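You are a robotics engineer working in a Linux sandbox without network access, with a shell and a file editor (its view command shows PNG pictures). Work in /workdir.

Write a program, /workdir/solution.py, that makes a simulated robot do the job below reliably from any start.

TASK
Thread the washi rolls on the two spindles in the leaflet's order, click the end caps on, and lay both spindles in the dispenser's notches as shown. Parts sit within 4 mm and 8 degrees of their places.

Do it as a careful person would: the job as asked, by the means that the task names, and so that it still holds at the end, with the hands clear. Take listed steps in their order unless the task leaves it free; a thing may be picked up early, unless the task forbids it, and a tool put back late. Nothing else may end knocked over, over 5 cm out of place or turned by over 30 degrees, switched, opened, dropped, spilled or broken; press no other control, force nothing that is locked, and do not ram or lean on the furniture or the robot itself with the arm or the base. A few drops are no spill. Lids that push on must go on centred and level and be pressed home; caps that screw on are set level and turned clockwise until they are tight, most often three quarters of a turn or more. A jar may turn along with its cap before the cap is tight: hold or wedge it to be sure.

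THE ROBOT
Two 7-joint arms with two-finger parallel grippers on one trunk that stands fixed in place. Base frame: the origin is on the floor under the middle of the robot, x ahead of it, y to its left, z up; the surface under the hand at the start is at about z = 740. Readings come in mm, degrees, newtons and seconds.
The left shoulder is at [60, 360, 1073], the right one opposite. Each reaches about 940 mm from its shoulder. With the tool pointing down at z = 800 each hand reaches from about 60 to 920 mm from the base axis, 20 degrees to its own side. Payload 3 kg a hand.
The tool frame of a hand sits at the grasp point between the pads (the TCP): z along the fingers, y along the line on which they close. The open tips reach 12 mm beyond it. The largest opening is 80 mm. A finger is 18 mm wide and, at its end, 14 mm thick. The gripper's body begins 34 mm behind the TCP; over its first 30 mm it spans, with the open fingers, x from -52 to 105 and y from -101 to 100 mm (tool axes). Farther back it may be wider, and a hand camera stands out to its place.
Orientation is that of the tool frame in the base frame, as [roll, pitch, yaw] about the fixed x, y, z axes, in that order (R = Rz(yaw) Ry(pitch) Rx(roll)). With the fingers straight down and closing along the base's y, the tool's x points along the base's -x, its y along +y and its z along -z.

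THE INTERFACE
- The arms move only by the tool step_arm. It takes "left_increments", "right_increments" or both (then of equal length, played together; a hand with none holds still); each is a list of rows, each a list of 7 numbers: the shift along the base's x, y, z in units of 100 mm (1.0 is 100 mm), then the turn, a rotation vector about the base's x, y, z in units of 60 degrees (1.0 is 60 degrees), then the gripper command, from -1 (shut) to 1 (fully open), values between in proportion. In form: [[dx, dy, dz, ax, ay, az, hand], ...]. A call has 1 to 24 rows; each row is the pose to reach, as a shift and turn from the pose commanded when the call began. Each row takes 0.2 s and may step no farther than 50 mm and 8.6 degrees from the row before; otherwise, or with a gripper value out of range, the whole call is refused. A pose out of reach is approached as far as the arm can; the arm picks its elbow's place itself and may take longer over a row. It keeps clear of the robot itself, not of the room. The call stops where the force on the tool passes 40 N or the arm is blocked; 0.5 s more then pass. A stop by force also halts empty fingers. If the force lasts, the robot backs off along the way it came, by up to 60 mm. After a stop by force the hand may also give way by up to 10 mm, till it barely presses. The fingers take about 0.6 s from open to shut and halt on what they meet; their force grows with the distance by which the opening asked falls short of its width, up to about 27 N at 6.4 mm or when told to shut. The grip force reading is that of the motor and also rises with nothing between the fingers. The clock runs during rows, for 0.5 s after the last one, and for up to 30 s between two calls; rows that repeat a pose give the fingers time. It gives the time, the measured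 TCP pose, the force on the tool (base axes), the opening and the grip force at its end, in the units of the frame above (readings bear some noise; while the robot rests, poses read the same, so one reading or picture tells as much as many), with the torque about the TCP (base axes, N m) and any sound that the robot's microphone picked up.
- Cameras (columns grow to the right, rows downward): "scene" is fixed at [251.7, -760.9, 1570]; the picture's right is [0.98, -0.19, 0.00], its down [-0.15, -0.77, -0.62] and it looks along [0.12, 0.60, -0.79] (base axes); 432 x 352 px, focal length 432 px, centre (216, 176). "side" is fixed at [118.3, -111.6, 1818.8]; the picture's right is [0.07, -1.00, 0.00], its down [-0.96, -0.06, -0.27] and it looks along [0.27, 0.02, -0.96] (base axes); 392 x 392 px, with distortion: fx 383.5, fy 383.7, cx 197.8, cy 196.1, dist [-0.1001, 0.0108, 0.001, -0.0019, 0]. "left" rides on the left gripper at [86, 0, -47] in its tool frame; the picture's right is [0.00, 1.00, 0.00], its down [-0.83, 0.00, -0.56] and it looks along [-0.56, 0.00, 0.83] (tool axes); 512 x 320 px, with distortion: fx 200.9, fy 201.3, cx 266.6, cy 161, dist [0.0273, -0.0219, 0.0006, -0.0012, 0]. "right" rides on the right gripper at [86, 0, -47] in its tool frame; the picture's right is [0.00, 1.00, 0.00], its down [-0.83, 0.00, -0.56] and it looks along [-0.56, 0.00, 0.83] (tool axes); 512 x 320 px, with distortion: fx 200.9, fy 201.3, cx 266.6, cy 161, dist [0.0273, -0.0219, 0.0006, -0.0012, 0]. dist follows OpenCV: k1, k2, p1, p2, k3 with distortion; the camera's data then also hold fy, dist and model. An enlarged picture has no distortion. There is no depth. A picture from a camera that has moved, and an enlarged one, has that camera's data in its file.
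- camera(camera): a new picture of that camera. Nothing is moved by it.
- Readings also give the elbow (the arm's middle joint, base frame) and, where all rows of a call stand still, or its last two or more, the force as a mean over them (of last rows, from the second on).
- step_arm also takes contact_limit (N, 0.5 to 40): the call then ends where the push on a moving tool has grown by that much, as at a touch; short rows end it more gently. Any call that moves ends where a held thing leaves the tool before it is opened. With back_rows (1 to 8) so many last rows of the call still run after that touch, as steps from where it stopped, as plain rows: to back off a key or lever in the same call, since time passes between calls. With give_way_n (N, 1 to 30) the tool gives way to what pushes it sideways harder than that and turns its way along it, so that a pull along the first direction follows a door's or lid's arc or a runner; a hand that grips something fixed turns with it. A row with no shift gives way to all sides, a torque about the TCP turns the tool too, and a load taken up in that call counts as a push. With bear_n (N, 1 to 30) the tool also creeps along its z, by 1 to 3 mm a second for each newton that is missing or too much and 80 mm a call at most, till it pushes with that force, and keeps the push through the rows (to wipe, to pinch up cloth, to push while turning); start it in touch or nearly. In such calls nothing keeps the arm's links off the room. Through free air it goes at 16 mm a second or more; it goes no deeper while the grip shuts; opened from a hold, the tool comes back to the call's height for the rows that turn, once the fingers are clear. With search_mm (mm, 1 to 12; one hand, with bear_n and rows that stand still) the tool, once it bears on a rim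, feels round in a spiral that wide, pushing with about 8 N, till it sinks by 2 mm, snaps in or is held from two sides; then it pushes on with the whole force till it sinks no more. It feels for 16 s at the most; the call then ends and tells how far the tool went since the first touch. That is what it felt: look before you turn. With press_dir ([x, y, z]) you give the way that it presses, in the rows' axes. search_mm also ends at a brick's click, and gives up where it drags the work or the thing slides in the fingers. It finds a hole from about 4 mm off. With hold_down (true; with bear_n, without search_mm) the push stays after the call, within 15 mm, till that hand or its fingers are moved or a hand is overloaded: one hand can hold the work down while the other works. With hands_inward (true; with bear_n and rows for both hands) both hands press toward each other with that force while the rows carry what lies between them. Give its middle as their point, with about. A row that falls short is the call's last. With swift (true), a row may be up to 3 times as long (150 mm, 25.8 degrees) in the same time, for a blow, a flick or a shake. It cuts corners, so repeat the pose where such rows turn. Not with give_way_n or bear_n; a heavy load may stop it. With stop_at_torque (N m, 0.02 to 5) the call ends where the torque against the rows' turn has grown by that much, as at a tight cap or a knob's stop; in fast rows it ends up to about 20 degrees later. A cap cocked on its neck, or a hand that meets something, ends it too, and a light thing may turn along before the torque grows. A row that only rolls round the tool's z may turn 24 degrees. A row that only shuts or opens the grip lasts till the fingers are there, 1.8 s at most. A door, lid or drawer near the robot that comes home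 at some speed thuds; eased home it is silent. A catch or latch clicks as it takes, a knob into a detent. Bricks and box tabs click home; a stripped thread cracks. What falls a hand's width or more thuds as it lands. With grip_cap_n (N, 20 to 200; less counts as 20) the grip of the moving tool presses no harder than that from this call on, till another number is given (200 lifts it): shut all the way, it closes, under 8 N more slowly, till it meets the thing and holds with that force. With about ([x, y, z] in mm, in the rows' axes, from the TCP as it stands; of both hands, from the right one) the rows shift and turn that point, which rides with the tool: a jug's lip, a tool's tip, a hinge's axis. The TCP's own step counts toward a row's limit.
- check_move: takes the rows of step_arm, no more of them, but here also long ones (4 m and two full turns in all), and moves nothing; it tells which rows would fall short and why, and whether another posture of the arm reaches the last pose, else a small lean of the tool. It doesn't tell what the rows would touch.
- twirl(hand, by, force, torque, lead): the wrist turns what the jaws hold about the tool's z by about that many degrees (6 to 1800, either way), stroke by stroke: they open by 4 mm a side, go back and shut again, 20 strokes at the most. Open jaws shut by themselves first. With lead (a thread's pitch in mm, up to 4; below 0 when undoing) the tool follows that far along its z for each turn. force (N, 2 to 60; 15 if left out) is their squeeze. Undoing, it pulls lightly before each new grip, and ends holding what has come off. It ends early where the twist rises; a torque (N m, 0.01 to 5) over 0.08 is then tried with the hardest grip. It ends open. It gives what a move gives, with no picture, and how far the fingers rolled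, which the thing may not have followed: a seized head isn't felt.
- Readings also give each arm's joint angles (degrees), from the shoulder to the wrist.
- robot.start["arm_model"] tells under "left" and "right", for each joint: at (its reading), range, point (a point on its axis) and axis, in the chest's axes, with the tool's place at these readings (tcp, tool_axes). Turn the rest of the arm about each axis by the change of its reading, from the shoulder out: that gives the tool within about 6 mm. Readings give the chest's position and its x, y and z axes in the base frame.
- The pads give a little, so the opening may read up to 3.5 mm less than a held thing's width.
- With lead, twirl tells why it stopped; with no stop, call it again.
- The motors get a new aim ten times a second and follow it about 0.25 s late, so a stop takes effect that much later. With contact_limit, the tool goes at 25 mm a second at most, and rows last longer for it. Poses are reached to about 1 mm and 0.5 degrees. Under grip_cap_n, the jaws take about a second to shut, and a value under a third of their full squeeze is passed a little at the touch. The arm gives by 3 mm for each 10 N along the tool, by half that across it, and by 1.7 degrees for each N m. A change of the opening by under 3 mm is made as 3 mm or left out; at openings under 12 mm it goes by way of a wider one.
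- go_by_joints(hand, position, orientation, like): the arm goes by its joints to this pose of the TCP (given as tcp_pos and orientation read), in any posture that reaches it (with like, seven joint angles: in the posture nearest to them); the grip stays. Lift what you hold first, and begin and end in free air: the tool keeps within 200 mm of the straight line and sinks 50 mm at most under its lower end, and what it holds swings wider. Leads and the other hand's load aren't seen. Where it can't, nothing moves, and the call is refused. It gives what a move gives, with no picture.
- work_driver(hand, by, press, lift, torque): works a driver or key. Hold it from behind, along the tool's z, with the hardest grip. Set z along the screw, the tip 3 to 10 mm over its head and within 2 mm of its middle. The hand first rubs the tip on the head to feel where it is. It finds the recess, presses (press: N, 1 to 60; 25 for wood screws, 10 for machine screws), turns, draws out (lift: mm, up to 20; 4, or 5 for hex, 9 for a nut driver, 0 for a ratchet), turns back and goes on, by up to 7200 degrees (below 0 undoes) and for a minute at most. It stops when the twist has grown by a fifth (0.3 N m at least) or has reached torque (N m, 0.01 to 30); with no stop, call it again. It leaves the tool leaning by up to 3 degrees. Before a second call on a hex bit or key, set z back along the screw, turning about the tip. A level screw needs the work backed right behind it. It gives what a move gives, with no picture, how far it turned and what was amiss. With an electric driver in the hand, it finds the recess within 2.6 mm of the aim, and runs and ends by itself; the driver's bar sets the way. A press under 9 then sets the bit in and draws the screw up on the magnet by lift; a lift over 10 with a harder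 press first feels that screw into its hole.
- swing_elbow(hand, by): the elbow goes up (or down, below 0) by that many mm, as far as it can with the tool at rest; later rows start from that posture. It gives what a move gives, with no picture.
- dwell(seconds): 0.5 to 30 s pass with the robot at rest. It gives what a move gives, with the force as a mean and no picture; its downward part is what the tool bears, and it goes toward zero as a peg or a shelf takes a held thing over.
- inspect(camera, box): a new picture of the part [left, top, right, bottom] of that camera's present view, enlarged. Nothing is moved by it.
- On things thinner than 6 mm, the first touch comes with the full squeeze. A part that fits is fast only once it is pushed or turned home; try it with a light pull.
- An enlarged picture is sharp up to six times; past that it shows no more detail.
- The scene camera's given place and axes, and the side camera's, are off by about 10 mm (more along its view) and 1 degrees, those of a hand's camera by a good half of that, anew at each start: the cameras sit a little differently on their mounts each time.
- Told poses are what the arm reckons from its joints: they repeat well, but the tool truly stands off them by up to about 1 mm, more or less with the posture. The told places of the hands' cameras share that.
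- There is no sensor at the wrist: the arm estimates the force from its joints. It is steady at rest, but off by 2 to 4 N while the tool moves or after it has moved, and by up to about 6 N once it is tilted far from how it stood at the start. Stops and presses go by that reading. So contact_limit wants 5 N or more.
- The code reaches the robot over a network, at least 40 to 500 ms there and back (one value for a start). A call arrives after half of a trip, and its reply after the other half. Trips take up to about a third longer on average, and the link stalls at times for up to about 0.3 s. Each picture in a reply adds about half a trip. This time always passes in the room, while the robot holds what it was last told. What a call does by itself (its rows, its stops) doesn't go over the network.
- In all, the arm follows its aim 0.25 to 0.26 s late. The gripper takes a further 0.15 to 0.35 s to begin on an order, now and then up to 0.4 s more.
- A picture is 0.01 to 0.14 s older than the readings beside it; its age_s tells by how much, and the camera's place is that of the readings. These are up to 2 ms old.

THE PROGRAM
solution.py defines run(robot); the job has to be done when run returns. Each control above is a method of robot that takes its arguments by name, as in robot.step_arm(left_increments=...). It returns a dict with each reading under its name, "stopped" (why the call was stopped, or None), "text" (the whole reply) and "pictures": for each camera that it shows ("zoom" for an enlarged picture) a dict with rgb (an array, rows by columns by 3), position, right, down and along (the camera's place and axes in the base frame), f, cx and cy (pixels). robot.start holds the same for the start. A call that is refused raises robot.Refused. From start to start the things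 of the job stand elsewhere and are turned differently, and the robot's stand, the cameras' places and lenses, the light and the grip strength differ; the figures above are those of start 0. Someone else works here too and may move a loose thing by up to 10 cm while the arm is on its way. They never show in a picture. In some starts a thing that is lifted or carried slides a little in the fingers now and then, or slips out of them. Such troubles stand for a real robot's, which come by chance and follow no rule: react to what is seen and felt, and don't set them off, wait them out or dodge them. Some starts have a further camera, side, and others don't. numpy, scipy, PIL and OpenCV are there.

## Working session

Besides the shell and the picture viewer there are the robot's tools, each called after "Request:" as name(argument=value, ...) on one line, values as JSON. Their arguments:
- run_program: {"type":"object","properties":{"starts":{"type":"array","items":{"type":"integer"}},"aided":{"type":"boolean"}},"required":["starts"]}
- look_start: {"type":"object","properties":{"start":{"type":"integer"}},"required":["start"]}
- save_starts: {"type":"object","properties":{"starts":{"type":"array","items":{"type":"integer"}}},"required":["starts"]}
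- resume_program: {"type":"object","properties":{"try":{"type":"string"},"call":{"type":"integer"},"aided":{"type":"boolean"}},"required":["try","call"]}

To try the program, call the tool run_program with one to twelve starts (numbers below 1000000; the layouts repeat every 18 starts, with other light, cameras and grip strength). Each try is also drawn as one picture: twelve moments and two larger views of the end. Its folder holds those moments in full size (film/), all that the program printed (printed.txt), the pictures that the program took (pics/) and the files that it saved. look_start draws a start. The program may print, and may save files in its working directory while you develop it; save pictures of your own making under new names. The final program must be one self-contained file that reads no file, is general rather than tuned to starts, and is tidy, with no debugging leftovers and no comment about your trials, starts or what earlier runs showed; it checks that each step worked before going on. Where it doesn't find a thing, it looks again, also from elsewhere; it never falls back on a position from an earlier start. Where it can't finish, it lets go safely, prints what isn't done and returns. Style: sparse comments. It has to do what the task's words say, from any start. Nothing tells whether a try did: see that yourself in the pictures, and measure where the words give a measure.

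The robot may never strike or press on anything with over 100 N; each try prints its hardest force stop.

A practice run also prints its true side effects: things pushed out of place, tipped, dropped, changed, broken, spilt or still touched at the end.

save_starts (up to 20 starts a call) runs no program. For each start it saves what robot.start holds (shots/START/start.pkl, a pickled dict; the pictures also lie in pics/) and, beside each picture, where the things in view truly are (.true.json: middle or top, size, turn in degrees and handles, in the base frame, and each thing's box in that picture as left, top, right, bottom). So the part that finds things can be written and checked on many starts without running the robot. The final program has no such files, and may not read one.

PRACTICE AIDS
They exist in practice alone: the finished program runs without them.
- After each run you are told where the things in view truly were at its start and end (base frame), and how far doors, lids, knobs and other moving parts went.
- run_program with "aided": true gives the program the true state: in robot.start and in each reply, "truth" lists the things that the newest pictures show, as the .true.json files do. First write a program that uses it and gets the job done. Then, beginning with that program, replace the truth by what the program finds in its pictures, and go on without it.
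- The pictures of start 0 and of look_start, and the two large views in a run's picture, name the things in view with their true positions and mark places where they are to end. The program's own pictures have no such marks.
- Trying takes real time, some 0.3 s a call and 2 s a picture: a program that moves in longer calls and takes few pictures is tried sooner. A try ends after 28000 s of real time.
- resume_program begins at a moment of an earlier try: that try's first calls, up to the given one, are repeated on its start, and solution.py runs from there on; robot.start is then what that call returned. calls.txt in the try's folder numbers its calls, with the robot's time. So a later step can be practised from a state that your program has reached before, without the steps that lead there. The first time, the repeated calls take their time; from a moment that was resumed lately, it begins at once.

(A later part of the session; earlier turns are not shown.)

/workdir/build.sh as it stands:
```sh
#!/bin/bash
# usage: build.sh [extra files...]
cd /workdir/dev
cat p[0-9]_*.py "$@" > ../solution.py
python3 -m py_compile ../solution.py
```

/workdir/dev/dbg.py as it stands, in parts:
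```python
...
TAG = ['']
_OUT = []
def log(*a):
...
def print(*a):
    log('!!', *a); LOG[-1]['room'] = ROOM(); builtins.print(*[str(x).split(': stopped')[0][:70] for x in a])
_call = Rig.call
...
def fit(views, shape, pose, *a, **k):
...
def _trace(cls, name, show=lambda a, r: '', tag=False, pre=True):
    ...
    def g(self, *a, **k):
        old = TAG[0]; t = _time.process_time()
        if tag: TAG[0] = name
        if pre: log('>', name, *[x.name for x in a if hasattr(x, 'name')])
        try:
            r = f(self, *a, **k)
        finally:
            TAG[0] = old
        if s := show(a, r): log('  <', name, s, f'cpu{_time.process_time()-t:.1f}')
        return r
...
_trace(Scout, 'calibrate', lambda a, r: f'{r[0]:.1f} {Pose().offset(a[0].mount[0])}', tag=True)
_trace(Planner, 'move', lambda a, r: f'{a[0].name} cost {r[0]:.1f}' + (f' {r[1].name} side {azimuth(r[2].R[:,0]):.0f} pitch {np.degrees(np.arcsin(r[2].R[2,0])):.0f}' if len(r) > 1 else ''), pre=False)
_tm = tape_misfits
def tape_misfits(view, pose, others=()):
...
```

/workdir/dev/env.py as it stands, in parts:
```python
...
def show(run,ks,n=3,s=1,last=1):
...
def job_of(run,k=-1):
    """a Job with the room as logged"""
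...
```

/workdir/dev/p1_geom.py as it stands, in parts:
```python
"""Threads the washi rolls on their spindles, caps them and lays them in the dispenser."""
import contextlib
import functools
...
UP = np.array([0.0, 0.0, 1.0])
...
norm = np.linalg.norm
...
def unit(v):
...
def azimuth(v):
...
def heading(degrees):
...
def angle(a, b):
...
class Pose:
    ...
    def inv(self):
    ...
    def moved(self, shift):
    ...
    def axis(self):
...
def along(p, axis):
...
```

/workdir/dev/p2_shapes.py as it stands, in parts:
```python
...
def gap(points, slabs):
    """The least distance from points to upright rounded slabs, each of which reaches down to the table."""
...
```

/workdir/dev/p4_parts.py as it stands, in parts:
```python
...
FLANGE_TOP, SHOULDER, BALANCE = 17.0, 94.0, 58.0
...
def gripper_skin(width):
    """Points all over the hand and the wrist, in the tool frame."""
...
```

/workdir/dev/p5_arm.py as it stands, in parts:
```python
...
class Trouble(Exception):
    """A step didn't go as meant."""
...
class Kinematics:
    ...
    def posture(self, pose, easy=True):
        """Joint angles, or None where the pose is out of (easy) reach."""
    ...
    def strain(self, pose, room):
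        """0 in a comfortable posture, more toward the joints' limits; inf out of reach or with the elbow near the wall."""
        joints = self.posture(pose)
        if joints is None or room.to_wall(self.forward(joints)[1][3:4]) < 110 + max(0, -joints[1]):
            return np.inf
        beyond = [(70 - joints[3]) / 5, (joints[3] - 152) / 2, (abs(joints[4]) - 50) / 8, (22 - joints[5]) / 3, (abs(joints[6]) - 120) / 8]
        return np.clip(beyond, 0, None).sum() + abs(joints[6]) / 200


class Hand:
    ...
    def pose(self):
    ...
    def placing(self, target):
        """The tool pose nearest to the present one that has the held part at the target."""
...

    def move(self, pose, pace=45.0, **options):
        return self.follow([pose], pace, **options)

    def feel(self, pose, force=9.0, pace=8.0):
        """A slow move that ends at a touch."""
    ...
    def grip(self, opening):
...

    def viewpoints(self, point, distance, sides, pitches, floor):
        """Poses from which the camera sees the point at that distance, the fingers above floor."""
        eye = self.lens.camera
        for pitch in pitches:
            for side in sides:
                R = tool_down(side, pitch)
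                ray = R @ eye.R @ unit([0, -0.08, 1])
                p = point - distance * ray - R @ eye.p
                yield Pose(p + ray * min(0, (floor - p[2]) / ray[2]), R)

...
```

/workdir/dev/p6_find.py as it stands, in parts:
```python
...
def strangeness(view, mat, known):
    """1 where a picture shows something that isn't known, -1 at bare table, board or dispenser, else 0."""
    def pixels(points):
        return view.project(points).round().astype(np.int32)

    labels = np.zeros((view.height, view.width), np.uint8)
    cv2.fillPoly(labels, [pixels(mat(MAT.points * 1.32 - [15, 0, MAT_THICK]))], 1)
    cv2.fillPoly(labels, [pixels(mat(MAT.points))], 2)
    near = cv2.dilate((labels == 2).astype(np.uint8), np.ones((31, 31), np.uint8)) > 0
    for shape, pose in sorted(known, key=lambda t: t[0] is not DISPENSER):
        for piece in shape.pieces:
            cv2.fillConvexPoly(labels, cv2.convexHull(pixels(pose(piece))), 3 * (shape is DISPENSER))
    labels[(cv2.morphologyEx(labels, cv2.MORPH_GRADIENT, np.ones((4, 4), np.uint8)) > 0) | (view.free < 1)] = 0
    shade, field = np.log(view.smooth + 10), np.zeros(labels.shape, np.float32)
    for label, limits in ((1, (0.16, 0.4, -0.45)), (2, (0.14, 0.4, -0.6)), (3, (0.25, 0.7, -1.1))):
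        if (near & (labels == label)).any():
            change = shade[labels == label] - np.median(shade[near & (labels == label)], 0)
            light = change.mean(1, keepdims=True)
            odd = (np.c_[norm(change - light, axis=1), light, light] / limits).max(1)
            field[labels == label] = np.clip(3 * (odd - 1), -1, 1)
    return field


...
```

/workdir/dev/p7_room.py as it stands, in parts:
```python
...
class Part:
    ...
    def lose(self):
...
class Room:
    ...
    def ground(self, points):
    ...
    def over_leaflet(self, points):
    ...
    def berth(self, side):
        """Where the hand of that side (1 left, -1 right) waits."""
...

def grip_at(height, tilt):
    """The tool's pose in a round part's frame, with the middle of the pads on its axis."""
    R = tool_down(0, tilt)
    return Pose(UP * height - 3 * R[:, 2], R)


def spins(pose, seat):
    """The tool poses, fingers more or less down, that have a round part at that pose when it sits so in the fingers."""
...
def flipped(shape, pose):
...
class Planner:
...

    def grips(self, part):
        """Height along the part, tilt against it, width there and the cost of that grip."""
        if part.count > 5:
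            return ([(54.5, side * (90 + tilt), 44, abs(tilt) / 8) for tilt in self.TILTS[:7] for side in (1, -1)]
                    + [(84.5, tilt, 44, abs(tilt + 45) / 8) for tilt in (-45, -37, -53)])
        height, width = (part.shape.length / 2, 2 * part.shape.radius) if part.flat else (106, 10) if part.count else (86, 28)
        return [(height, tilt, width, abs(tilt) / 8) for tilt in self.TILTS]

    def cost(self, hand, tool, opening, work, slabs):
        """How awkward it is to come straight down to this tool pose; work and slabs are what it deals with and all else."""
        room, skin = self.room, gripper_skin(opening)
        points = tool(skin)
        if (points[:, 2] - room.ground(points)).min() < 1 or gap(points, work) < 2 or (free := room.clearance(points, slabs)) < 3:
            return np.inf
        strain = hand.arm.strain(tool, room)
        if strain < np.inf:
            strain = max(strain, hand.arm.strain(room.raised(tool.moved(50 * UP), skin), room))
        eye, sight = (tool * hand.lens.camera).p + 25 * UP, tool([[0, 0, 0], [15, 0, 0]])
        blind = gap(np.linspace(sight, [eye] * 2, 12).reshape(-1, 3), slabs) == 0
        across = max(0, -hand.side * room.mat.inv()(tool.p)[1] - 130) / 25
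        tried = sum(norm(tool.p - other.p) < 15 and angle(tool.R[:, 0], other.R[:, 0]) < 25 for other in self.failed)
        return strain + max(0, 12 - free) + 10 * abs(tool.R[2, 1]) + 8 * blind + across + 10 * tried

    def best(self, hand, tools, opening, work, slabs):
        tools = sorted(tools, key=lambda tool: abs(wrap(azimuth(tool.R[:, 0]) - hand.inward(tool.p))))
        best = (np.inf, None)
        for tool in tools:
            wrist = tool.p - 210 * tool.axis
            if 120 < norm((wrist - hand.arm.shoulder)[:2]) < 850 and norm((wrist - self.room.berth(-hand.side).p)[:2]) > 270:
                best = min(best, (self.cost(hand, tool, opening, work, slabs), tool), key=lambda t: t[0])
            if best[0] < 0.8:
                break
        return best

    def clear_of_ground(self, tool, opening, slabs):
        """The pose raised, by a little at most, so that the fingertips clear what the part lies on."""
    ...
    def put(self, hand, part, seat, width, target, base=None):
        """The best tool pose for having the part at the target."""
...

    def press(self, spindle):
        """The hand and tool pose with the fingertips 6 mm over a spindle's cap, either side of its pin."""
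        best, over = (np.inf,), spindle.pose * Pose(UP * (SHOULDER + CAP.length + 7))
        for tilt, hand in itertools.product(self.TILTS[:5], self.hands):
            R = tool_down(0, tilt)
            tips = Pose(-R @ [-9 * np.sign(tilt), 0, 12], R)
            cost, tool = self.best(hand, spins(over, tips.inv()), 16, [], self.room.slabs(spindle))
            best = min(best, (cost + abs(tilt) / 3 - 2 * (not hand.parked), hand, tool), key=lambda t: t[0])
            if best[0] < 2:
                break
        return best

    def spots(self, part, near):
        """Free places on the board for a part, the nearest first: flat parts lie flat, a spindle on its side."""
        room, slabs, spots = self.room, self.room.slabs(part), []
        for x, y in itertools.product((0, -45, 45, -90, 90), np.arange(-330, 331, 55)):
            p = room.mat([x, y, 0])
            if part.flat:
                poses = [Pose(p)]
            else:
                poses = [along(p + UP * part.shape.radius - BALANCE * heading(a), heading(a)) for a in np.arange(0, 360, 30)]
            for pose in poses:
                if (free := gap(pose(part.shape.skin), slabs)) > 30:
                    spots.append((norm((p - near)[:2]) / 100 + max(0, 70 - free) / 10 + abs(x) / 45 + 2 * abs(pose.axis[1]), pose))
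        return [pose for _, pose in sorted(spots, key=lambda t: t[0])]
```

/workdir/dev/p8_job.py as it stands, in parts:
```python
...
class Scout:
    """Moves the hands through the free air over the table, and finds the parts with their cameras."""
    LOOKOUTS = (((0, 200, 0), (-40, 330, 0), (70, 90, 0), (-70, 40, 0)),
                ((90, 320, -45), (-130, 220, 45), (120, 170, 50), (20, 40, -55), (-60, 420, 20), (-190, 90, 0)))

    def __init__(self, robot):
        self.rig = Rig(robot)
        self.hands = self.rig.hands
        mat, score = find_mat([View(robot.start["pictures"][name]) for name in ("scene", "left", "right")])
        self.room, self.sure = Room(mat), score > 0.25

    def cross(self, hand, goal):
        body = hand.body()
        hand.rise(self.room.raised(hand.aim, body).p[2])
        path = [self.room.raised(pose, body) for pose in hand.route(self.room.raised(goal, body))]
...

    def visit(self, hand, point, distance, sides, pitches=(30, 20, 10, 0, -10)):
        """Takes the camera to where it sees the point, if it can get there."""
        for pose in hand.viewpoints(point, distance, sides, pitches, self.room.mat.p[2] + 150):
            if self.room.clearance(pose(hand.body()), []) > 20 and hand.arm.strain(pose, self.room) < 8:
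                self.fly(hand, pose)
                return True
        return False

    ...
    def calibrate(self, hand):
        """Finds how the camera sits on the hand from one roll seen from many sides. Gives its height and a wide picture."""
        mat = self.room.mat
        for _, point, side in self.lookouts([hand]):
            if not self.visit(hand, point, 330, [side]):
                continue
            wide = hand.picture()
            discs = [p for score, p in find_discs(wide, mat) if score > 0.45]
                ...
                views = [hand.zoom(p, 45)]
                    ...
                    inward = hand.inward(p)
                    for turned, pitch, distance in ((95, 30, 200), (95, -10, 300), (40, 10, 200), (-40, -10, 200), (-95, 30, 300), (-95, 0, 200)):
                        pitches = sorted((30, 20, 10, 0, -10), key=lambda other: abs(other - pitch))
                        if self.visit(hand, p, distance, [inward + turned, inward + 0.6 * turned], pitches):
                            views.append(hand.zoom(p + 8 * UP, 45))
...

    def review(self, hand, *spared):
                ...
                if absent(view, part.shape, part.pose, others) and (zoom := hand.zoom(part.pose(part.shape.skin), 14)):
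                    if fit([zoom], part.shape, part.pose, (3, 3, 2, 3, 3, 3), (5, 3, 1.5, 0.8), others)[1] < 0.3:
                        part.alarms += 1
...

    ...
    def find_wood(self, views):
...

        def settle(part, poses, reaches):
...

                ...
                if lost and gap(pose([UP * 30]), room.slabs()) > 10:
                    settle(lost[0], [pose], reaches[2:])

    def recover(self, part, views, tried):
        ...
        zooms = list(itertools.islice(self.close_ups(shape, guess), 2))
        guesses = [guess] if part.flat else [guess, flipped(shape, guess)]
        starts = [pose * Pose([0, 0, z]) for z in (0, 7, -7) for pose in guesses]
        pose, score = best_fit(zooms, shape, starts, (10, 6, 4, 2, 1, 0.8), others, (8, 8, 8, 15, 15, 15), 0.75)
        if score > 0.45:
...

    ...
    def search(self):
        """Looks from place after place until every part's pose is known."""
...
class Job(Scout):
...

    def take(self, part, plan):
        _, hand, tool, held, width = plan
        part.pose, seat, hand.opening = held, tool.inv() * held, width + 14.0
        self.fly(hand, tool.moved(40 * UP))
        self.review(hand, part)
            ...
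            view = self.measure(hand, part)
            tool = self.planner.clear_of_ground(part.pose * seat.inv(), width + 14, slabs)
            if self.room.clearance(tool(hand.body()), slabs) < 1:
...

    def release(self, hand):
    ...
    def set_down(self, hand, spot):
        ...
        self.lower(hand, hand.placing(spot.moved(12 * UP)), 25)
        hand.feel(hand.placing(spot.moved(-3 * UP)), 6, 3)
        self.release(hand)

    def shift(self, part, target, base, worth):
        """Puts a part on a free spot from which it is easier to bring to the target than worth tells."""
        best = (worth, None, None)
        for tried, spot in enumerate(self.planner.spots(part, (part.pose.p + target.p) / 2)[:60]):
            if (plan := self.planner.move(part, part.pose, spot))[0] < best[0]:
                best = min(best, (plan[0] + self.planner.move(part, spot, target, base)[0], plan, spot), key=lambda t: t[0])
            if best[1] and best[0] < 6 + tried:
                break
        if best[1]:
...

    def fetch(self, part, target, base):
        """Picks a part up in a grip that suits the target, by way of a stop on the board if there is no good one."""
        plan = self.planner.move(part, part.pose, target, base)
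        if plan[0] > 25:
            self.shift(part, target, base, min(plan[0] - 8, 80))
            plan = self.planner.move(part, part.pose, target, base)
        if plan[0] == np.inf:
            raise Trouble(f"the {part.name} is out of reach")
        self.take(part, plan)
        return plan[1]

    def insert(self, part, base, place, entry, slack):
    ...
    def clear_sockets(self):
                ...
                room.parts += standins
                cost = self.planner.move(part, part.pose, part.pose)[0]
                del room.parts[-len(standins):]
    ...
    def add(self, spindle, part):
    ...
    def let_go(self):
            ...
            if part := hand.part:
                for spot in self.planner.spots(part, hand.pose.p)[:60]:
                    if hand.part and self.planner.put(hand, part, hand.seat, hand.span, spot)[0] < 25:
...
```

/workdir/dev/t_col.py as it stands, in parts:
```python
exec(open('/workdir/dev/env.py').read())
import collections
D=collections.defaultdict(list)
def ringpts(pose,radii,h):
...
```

View /workdir/v/a.png

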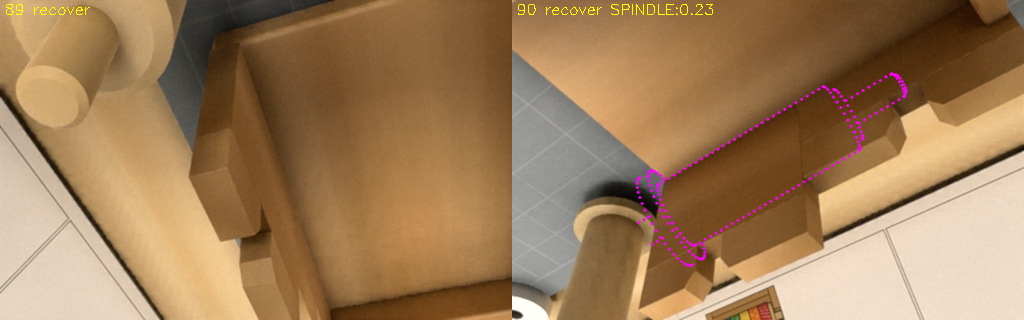

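```bash
cd /workdir/dev; python3 - <<'E'
def sub(f,a,b):
    s=open(f).read(); assert s.count(a)==1,(f,a,s.count(a)); open(f,'w').write(s.replace(a,b))
sub('p6_find.py','(3, (0.25, 0.7, -1.1))','(3, (0.45, 0.8, -2))')
sub('p5_arm.py','''    def viewpoints(self, point, distance, sides, pitches, floor):
        """Poses from which the camera sees the point at that distance, the fingers above floor."""''','''    def viewpoints(self, point, distance, sides, pitches, floor, aside):
        """Poses from which the camera sees the point at that distance, so far aside in its picture, the fingers above floor."""''')
sub('p5_arm.py','unit([0, -0.08, 1])','unit([aside, -0.08, 1])')
sub('p5_arm.py','''        """0 in a comfortable posture, more toward the joints' limits; inf out of reach or with the elbow near the wall."""
        joints = self.posture(pose)
''','''        """0 in a comfortable posture, more toward the joints' limits; inf out of reach, or near the wall or the other hand."""
        if norm((pose.p - 210 * pose.axis - room.berth(-np.sign(self.shoulder[1])).p)[:2]) < 280:
            return np.inf
        joints = self.posture(pose)
''')
sub('p7_room.py','''            wrist = tool.p - 210 * tool.axis
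            if 120 < norm((wrist - hand.arm.shoulder)[:2]) < 850 and norm((wrist - self.room.berth(-hand.side).p)[:2]) > 270:
''','''            if 120 < norm((tool.p - 210 * tool.axis - hand.arm.shoulder)[:2]) < 850:
''')
s=open('p7_room.py').read()
a=s.index('    def grips(self'); b=s.index('    def cost(self')
s=s[:a]+'''    def grips(self, part, pose):
        """Height along the part, tilt against it, width there and the cost of that grip."""
        if part.flat:
            height, width = part.shape.length / 2, 2 * part.shape.radius
        else:
            height, width = (86, 28) if not part.count else (106, 10) if part.count < 6 else (84.5, 44)
        grips = [(height, tilt, width, abs(tilt) / 8) for tilt in self.TILTS]
        if part.count > 5:
            grips = [(height, tilt, width, abs(tilt + 45) / 8) for tilt in (-45, -37, -53)]
        if not pose.upright:
            height = height if part.flat else 54.5
            grips = [(height, side * (90 + tilt), width, abs(tilt) / 8) for tilt in self.TILTS[:7] for side in (1, -1)] + grips
        return grips

'''+s[b:]
a=s.index('    def move(self'); b=s.index('    def press(self')
s=s[:a]+'''    def move(self, part, pose, target, base=None, known=None):
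        """Cost, hand, tool pose at the part, the part's pose in that grip, and its width. known keeps the ways of taking it."""
        best, known, slabs = (np.inf,), {} if known is None else known, self.room.slabs(part)
        poses = [pose, flipped(part.shape, pose)] if part.flat and not pose.upright else [pose]
        for hand in sorted(self.hands, key=lambda h: max(norm(q.p - h.arm.shoulder) for q in (pose, target))):
            for i, ((height, tilt, width, cost), held) in enumerate(itertools.product(self.grips(part, pose), poses)):
                seat, opening = grip_at(height, tilt).inv(), width + 14
                if cost + 1.5 < best[0] and spins(target, seat):
                    if (hand, i) not in known:
                        tools = [self.clear_of_ground(tool, opening, slabs) for tool in spins(held, seat)]
                        known[hand, i] = self.best(hand, tools, opening, part.shape.slabs(held), slabs)
                    taking, tool = known[hand, i]
                    if cost + taking < best[0]:
                        putting, _ = self.put(hand, part, tool.inv() * held, width, target, base)
                        best = min(best, (cost + taking + putting, hand, tool, held, width), key=lambda t: t[0])
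        return best

'''+s[b:]
a=s.index('    def spots(self')
s=s[:a]+'''    def spots(self, part, pose, near):
        """Free places on the board for a part, the best first. A spindle is laid; a flat part on its rim is left to tip over."""
        room, slabs, spots = self.room, self.room.slabs(part), []
        for x, y in itertools.product((0, -35, 35, -70, 70, -105, 105), np.arange(-360, 361, 40)):
            p = room.mat([x, y, 0])
            if not part.flat:
                axes = [unit(heading(a) - 0.08 * UP * (not part.count)) for a in np.arange(0, 360, 30)]
                poses = [along(p + UP * part.shape.radius - (BALANCE - 15) * heading(azimuth(a)) - 15 * a, a) for a in axes]
            elif pose.upright:
                poses = [Pose(p)]
            else:
                poses = [along(p + UP * 0.6 * part.shape.radius, UP + 0.75 * heading(a)) for a in (0, 90, 180, 270)]
            for spot in poses:
                if (free := gap(spot(part.shape.skin), slabs)) > 22:
                    spots.append((norm((p - near)[:2]) / 100 + max(0, 70 - free) / 10 + abs(x) / 45 + 2 * abs(spot.axis[1]), spot))
        return [spot for _, spot in sorted(spots, key=lambda t: t[0])]

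    def relay(self, part, target, base, worth):
        """The plan for taking a part to a free spot on its way to the target, and that spot, if it costs less than worth."""
        best, known = (worth, None, None), {}
        for tried, spot in enumerate(self.spots(part, part.pose, (part.pose.p + target.p) / 2)):
            if (plan := self.move(part, part.pose, spot, known=known))[0] < best[0]:
                onward = self.move(part, Pose(spot.p) if part.flat else spot, target, base)[0]
                best = min(best, (plan[0] + onward, plan, spot), key=lambda t: t[0])
            if best[1] and best[0] < 6 + tried / 3:
                break
        return best[1:]
'''
open('p7_room.py','w').write(s)
s=open('p8_job.py').read()
a=s.index('    def shift(self'); b=s.index('    def fetch(self')
s=s[:a]+'''    def shift(self, part, target, base, worth):
        plan, spot = self.planner.relay(part, target, base, worth)
        if plan:
            self.take(part, plan)
            self.set_down(plan[1], spot)
            self.search()

'''+s[b:]
open('p8_job.py','w').write(s)
sub('p8_job.py','''        hand.feel(hand.placing(spot.moved(-3 * UP)), 6, 3)
        self.release(hand)
''','''        hand.feel(hand.placing(spot.moved(-3 * UP)), 6, 3)
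        self.release(hand)
        if part.flat and angle(spot.axis, UP) > 5:
            part.lose()
''')
sub('p8_job.py','self.planner.spots(part, hand.pose.p)[:60]','self.planner.spots(part, hand.load, hand.pose.p)')
sub('p8_job.py','''sides, pitches=(30, 20, 10, 0, -10)):''','''sides, pitches=(30, 20, 10, 0, -10), aside=0.0):''')
sub('p8_job.py','self.room.mat.p[2] + 150):','self.room.mat.p[2] + 150, aside):')
sub('p8_job.py','''                    for turned, pitch, distance in ((95, 30, 200), (95, -10, 300), (40, 10, 200), (-40, -10, 200), (-95, 30, 300), (-95, 0, 200)):
''','''                    for turned, pitch, distance, aside in self.SIGHTS:
''')
sub('p8_job.py','inward + 0.6 * turned], pitches):','inward + 0.6 * turned], pitches, aside):')
sub('p8_job.py','''(-190, 90, 0)))
''','''(-190, 90, 0)))
    SIGHTS = ((95, 30, 200, 0), (95, -10, 300, 0), (40, 10, 200, 0), (20, 20, 280, 0.75),
              (-20, 20, 280, -0.75), (-40, -10, 200, 0), (-95, 30, 300, 0), (-95, 0, 200, 0))
''')
sub('p8_job.py','''fit([zoom], part.shape, part.pose, (3, 3, 2, 3, 3, 3), (5, 3, 1.5, 0.8), others)[1] < 0.3''','''fit([zoom], part.shape, part.pose, (8, 8, 4, 4, 4, 4), (8, 5, 3, 1.5, 0.8), others)[1] < 0.3''')
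sub('p8_job.py','settle(lost[0], [pose], reaches[2:])','settle(min(lost, key=lambda part: 0 if part.last is None else norm(part.last - pose.p)), [pose], reaches[2:])')
sub('p8_job.py','''        guesses = [guess] if part.flat else [guess, flipped(shape, guess)]
        starts = [pose * Pose([0, 0, z]) for z in (0, 7, -7) for pose in guesses]
''','''        axes = [guess.axis, -guess.axis]
        if part.flat:
            axes = [guess.axis, UP, *(unit(heading(a) + rise * UP) for rise in (2.2, 0.7, 0) for a in range(0, 360, 60))]
        starts = [along(tried[-1] + axis * (z - shape.length / 2), axis) for z in (0, 7, -7) for axis in axes]
''')
sub('p8_job.py','(8, 8, 8, 15, 15, 15), 0.75)','(8, 8, 8, 15, 15, 15), 0.7)')
sub('dbg.py',"_trace(Planner, 'move',","_trace(Planner, 'relay', lambda a, r: f'{a[0].name} ' + (f'cost {r[0][0]:.1f} {r[0][1].name} spot {r[1].p} {r[1].axis}' if r[0] else 'none'), tag=True, pre=False)\n_trace(Planner, 'move',")
sub('dbg.py',"if s := show(a, r): log(","if (s := show(a, r)) and old != 'relay': log(")
E
cat > t_ly.py <<'E'
exec(open('env.py').read())
import time
for run in ('010_start3','010_start4','010_start5','010_start6'):
    job=job_of(run); room=job.room; pl=job.planner
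    s=next(s for s in room.spindles if not s.pose.upright)
    k=max(room.sockets,key=lambda k:min(norm(k.pose.p-x.pose.p) for x in room.spindles if x is not s))
    t=time.time(); plan,spot=pl.relay(s,k.pose,k,80)
    print(run,plan and (plan[0],plan[1].name,room.mat.inv()(spot.p),spot.axis,pl.move(s,spot,k.pose,k)[0]),time.time()-t)
    r=room.rolls['green']; r.pose=along(r.pose.p+22*UP,heading(40)); tg=k.pose*Pose(UP*77)
    t=time.time(); print('  rim',pl.move(r,r.pose,tg,k)[0],end=' '); plan,spot=pl.relay(r,tg,k,80); print(plan and (plan[0],plan[2].axis,spot.axis),time.time()-t)
E
python3 t_ly.py
```

```text
010_start3 None 1.8319177627563477
  rim inf None 9.768059015274048
010_start4 None 1.8699891567230225
  rim inf (np.float64(4.217836096306037), array([ 0.38,  0.32, -0.87]), array([-0.6,  0. ,  0.8])) 0.5535821914672852
010_start5 (np.float64(11.54738974266296), 'left', array([-92.95, 360.07,  21.2 ]), array([ 1.  ,  0.  , -0.08]), np.float64(10.896985236587124)) 3.868098735809326
  rim inf (np.float64(10.112149377757422), array([-0.13, -0.11, -0.98]), array([-0.6,  0. ,  0.8])) 5.947663307189941
010_start6 (np.float64(1.8710686087735815), 'right', array([-127.95, -199.91,   21.2 ]), array([ 1.  ,  0.  , -0.08]), np.float64(9.852126714464179)) 4.597418308258057
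  rim inf (np.float64(3.851383553272928), array([-0., -0., -1.]), array([-0. , -0.6,  0.8])) 1.9496300220489502
```

```bash
cd /workdir/dev; cat > t_ly2.py <<'E'
exec(open('env.py').read())
for run in ('010_start3','010_start4'):
    job=job_of(run); room=job.room; pl=job.planner
    s=next(s for s in room.spindles if not s.pose.upright); print(run,s.pose.p,s.pose.axis)
    for h,w in ((6,10),(30,28),(54,28),(80,28),(108,10)):
      for tilt in (90,60):
        for side in (1,-1):
          for tool in spins(s.pose,grip_at(h,side*tilt).inv()):
            tool=pl.clear_of_ground(tool,w+14,[]); pts=tool(gripper_skin(w+14))
            g={p.name:round(gap(pts,p.shape.slabs(p.pose))) for p in room.parts if p is not s}
            print(h,side*tilt,'gnd %.0f work %.0f leaf %.0f'%((pts[:,2]-room.ground(pts)).min(),gap(pts,s.shape.slabs(s.pose)),room.over_leaflet(pts)),{k:v for k,v in g.items() if v<4},[round(float(x.arm.strain(tool,room)),0) for x in job.hands])
E
python3 t_ly2.py
```

```text
010_start3 [518.1  104.15 769.72] [ 0.88 -0.47 -0.08]
6 90 gnd 11 work 0 leaf 272 {'teal roll': 0} [8.0, inf]
6 -90 gnd 11 work 0 leaf 318 {'teal roll': 0} [0.0, inf]
6 60 gnd -3 work 0 leaf 193 {'teal roll': 0} [8.0, 3.0]
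6 -60 gnd 8 work 0 leaf 193 {'teal roll': 0} [0.0, 0.0]
30 90 gnd 9 work 2 leaf 241 {'teal roll': 0, 'socket': 0} [8.0, inf]
30 -90 gnd 9 work 2 leaf 288 {'teal roll': 0, 'socket': 0} [0.0, inf]
30 60 gnd -5 work 1 leaf 162 {'teal roll': 0, 'socket': 0, 'dispenser': 0} [8.0, 3.0]
30 -60 gnd 6 work 1 leaf 162 {'teal roll': 0, 'socket': 0} [0.0, 0.0]
54 90 gnd 7 work 7 leaf 211 {'socket': 0} [8.0, 1.0]
54 -90 gnd 7 work 7 leaf 257 {'socket': 0} [0.0, 0.0]
54 60 gnd -7 work 3 leaf 132 {'socket': 0, 'dispenser': 0} [8.0, 3.0]
54 -60 gnd 4 work 3 leaf 132 {'socket': 0, 'dispenser': 3} [0.0, 0.0]
80 90 gnd 5 work 7 leaf 178 {'socket': 1, 'dispenser': 1} [8.0, 1.0]
80 -90 gnd 5 work 7 leaf 224 {'socket': 1} [0.0, 0.0]
80 60 gnd -9 work 7 leaf 100 {'socket': 1, 'dispenser': 0} [8.0, 3.0]
80 -60 gnd 2 work 7 leaf 100 {'socket': 1, 'dispenser': 0} [0.0, 0.0]
108 90 gnd 3 work 3 leaf 143 {'dispenser': 0} [8.0, 1.0]
108 -90 gnd 3 work 3 leaf 189 {'dispenser': 0} [0.0, 0.0]
108 60 gnd -9 work 1 leaf 67 {'dispenser': 0} [10.0, 3.0]
108 -60 gnd 2 work 1 leaf 67 {'dispenser': 0} [2.0, 1.0]
010_start4 [ 829.73 -190.29  770.73] [-0.95  0.29 -0.08]
6 90 gnd 11 work 0 leaf 98 {'dispenser': 0} [inf, 2.0]
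6 -90 gnd 11 work 0 leaf 43 {'dispenser': 0} [inf, 6.0]
6 60 gnd -2 work 0 leaf 101 {'spindle': 1, 'dispenser': 0} [inf, 3.0]
6 -60 gnd 8 work 0 leaf 101 {'spindle': 1, 'dispenser': 0} [inf, 3.0]
30 90 gnd 9 work 2 leaf 123 {'dispenser': 0} [inf, 0.0]
30 -90 gnd 9 work 2 leaf 72 {'dispenser': 0} [inf, 4.0]
30 60 gnd -4 work 1 leaf 126 {'spindle': 0, 'dispenser': 0} [inf, 4.0]
30 -60 gnd 6 work 1 leaf 126 {'dispenser': 0} [inf, 4.0]
54 90 gnd 7 work 7 leaf 152 {'spindle': 0, 'dispenser': 0} [inf, 0.0]
54 -90 gnd 7 work 7 leaf 101 {'dispenser': 0} [inf, 4.0]
54 60 gnd -6 work 3 leaf 155 {'spindle': 0, 'dispenser': 0} [inf, 4.0]
54 -60 gnd 4 work 3 leaf 155 {'spindle': 0, 'dispenser': 0} [inf, 4.0]
80 90 gnd 5 work 7 leaf 184 {'spindle': 0, 'dispenser': 0} [inf, 0.0]
80 -90 gnd 5 work 7 leaf 133 {'dispenser': 0} [inf, 4.0]
80 60 gnd -8 work 7 leaf 186 {'spindle': 0, 'dispenser': 0} [5.0, 5.0]
80 -60 gnd 2 work 7 leaf 186 {'spindle': 0, 'dispenser': 0} [8.0, 5.0]
108 90 gnd 3 work 3 leaf 222 {'dispenser': 0} [inf, 0.0]
108 -90 gnd 3 work 3 leaf 167 {'spindle': 0, 'dispenser': 0} [inf, 3.0]
108 60 gnd -9 work 1 leaf 226 {'spindle': 0, 'dispenser': 0} [3.0, inf]
108 -60 gnd 2 work 1 leaf 226 {'spindle': 0, 'dispenser': 0} [4.0, 5.0]
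```

```bash
cd /workdir/dev; python3 - <<'E'
def sub(f,a,b):
    s=open(f).read(); assert s.count(a)==1,(f,a,s.count(a)); open(f,'w').write(s.replace(a,b))
sub('p7_room.py','''        """Height along the part, tilt against it, width there and the cost of that grip."""''','''        """Height along the part, tilt against it, width there, the fingers' opening and the cost of that grip."""''')
sub('p7_room.py','''        grips = [(height, tilt, width, abs(tilt) / 8) for tilt in self.TILTS]
        if part.count > 5:
            grips = [(height, tilt, width, abs(tilt + 45) / 8) for tilt in (-45, -37, -53)]
        if not pose.upright:
            height = height if part.flat else 54.5
            grips = [(height, side * (90 + tilt), width, abs(tilt) / 8) for tilt in self.TILTS[:7] for side in (1, -1)] + grips
        return grips
''','''        grips = [(height, tilt, abs(tilt) / 8) for tilt in self.TILTS]
        if part.count > 5:
            grips = [(height, tilt, abs(tilt + 45) / 8) for tilt in (-45, -37, -53)]
        if not pose.upright:
            places = [(height, 0)] if part.flat else [(54.5, 0), (76, 4), (33, 4)]
            grips = [(h, side * (90 + tilt), cost + abs(tilt) / 8) for h, cost in places for tilt in self.TILTS[:7] for side in (1, -1)] + grips
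        return [(h, tilt, width, width + play, cost + extra) for play, extra in ((14, 0), (7, 8)) for h, tilt, cost in grips]
''')
sub('p7_room.py','''        """Cost, hand, tool pose at the part, the part's pose in that grip, and its width. known keeps the ways of taking it."""
        best, known, slabs = (np.inf,), {} if known is None else known, self.room.slabs(part)
''','''        """The best way to take a part so that it can be put at the target. known keeps what holds for other targets too."""
        best, known, slabs = Way(np.inf, *[None] * 5), {} if known is None else known, self.room.slabs(part)
''')
sub('p7_room.py','''((height, tilt, width, cost), held) in enumerate(itertools.product(self.grips(part, pose), poses)):
                seat, opening = grip_at(height, tilt).inv(), width + 14
                if cost + 1.5 < best[0] and spins(target, seat):
''','''((height, tilt, width, opening, cost), held) in enumerate(itertools.product(self.grips(part, pose), poses)):
                seat = grip_at(height, tilt).inv()
                if cost + 1.5 < best.cost and known.get((hand, i), [0])[0] < best.cost and spins(target, seat):
''')
sub('p7_room.py','''                    if cost + taking < best[0]:
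''','''                    if cost + taking < best.cost:
''')
sub('p7_room.py','''best = min(best, (cost + taking + putting, hand, tool, held, width), key=lambda t: t[0])''','''best = min(best, Way(cost + taking + putting, hand, tool, held, width, opening), key=lambda way: way.cost)''')
sub('p7_room.py','''def grip_at(height''','''Way = collections.namedtuple("Way", "cost hand tool held width opening")


def grip_at(height''')
sub('p1_geom.py','import contextlib','import collections\nimport contextlib')
sub('p7_room.py','''            if (plan := self.move(part, part.pose, spot, known=known))[0] < best[0]:
                onward = self.move(part, Pose(spot.p) if part.flat else spot, target, base)[0]
                best = min(best, (plan[0] + onward, plan, spot), key=lambda t: t[0])
''','''            if (way := self.move(part, part.pose, spot, known=known)).cost < best[0]:
                onward = self.move(part, Pose(spot.p) if part.flat else spot, target, base)
                best = min(best, (way.cost + onward.cost, way, spot), key=lambda t: t[0])
''')
sub('p7_room.py','The plan for taking a part to a free spot on its way to the target, and that spot, if it costs less than worth.','The way to take a part to a free spot from which it can go to the target, and that spot, if that costs less than worth.')
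sub('p8_job.py','''    def take(self, part, plan):
        _, hand, tool, held, width = plan
        part.pose, seat, hand.opening = held, tool.inv() * held, width + 14.0
''','''    def take(self, part, way):
        _, hand, tool, held, width, opening = way
        part.pose, seat, hand.opening = held, tool.inv() * held, opening
''')
sub('p8_job.py','seat.inv(), width + 14, slabs)','seat.inv(), opening, slabs)')
sub('p8_job.py','''        plan, spot = self.planner.relay(part, target, base, worth)
        if plan:
            self.take(part, plan)
            self.set_down(plan[1], spot)
''','''        way, spot = self.planner.relay(part, target, base, worth)
        if way:
            self.take(part, way)
            self.set_down(way.hand, spot)
''')
sub('p8_job.py','''        plan = self.planner.move(part, part.pose, target, base)
        if plan[0] > 25:
            self.shift(part, target, base, min(plan[0] - 8, 80))
            plan = self.planner.move(part, part.pose, target, base)
        if plan[0] == np.inf:
            raise Trouble(f"the {part.name} is out of reach")
        self.take(part, plan)
        return plan[1]
''','''        way = self.planner.move(part, part.pose, target, base)
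        if way.cost > 25:
            self.shift(part, target, base, min(way.cost - 8, 80))
            way = self.planner.move(part, part.pose, target, base)
        if way.cost == np.inf:
            raise Trouble(f"the {part.name} is out of reach")
        self.take(part, way)
        return way.hand
''')
sub('p8_job.py','cost = self.planner.move(part, part.pose, part.pose)[0]','cost = self.planner.move(part, part.pose, part.pose).cost')
sub('dbg.py',"if len(r) > 1 else ''), pre=False)\n_tm","if r[1] else ''), pre=False)\n_tm")
sub('dbg.py',"builtins.print(*[str(x).split(': stopped')[0][:70] for x in a])","m = ' '.join(str(x).split(': stopped')[0][:70] for x in a); (m in _SAID or 'review' in m or builtins.print(m)); _SAID.add(m)")
sub('dbg.py',"_OUT = []","_OUT, _SAID = [], set()")
E
python3 t_ly.py; cd ..; ./build.sh dbg.py
```

```text
010_start3 None 3.448575735092163
  rim inf None 6.0098795890808105
010_start4 None 2.8428804874420166
  rim inf (np.float64(4.217836096306037), array([ 0.38,  0.32, -0.87]), array([-0.6,  0. ,  0.8])) 0.5423576831817627
010_start5 (np.float64(9.61617794611796), 'left', array([-92.95, 360.07,  21.2 ]), array([ 1.  ,  0.  , -0.08]), np.float64(10.896985236587124)) 10.339122533798218
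  rim inf (np.float64(10.112149377757422), array([-0.13, -0.11, -0.98]), array([-0.6,  0. ,  0.8])) 5.514725685119629
010_start6 (np.float64(1.8710686087735815), 'right', array([-127.95, -199.91,   21.2 ]), array([ 1.  ,  0.  , -0.08]), np.float64(9.852126714464179)) 6.414952754974365
  rim inf (np.float64(3.851383553272928), array([-0., -0., -1.]), array([-0. , -0.6,  0.8])) 2.1260061264038086
```

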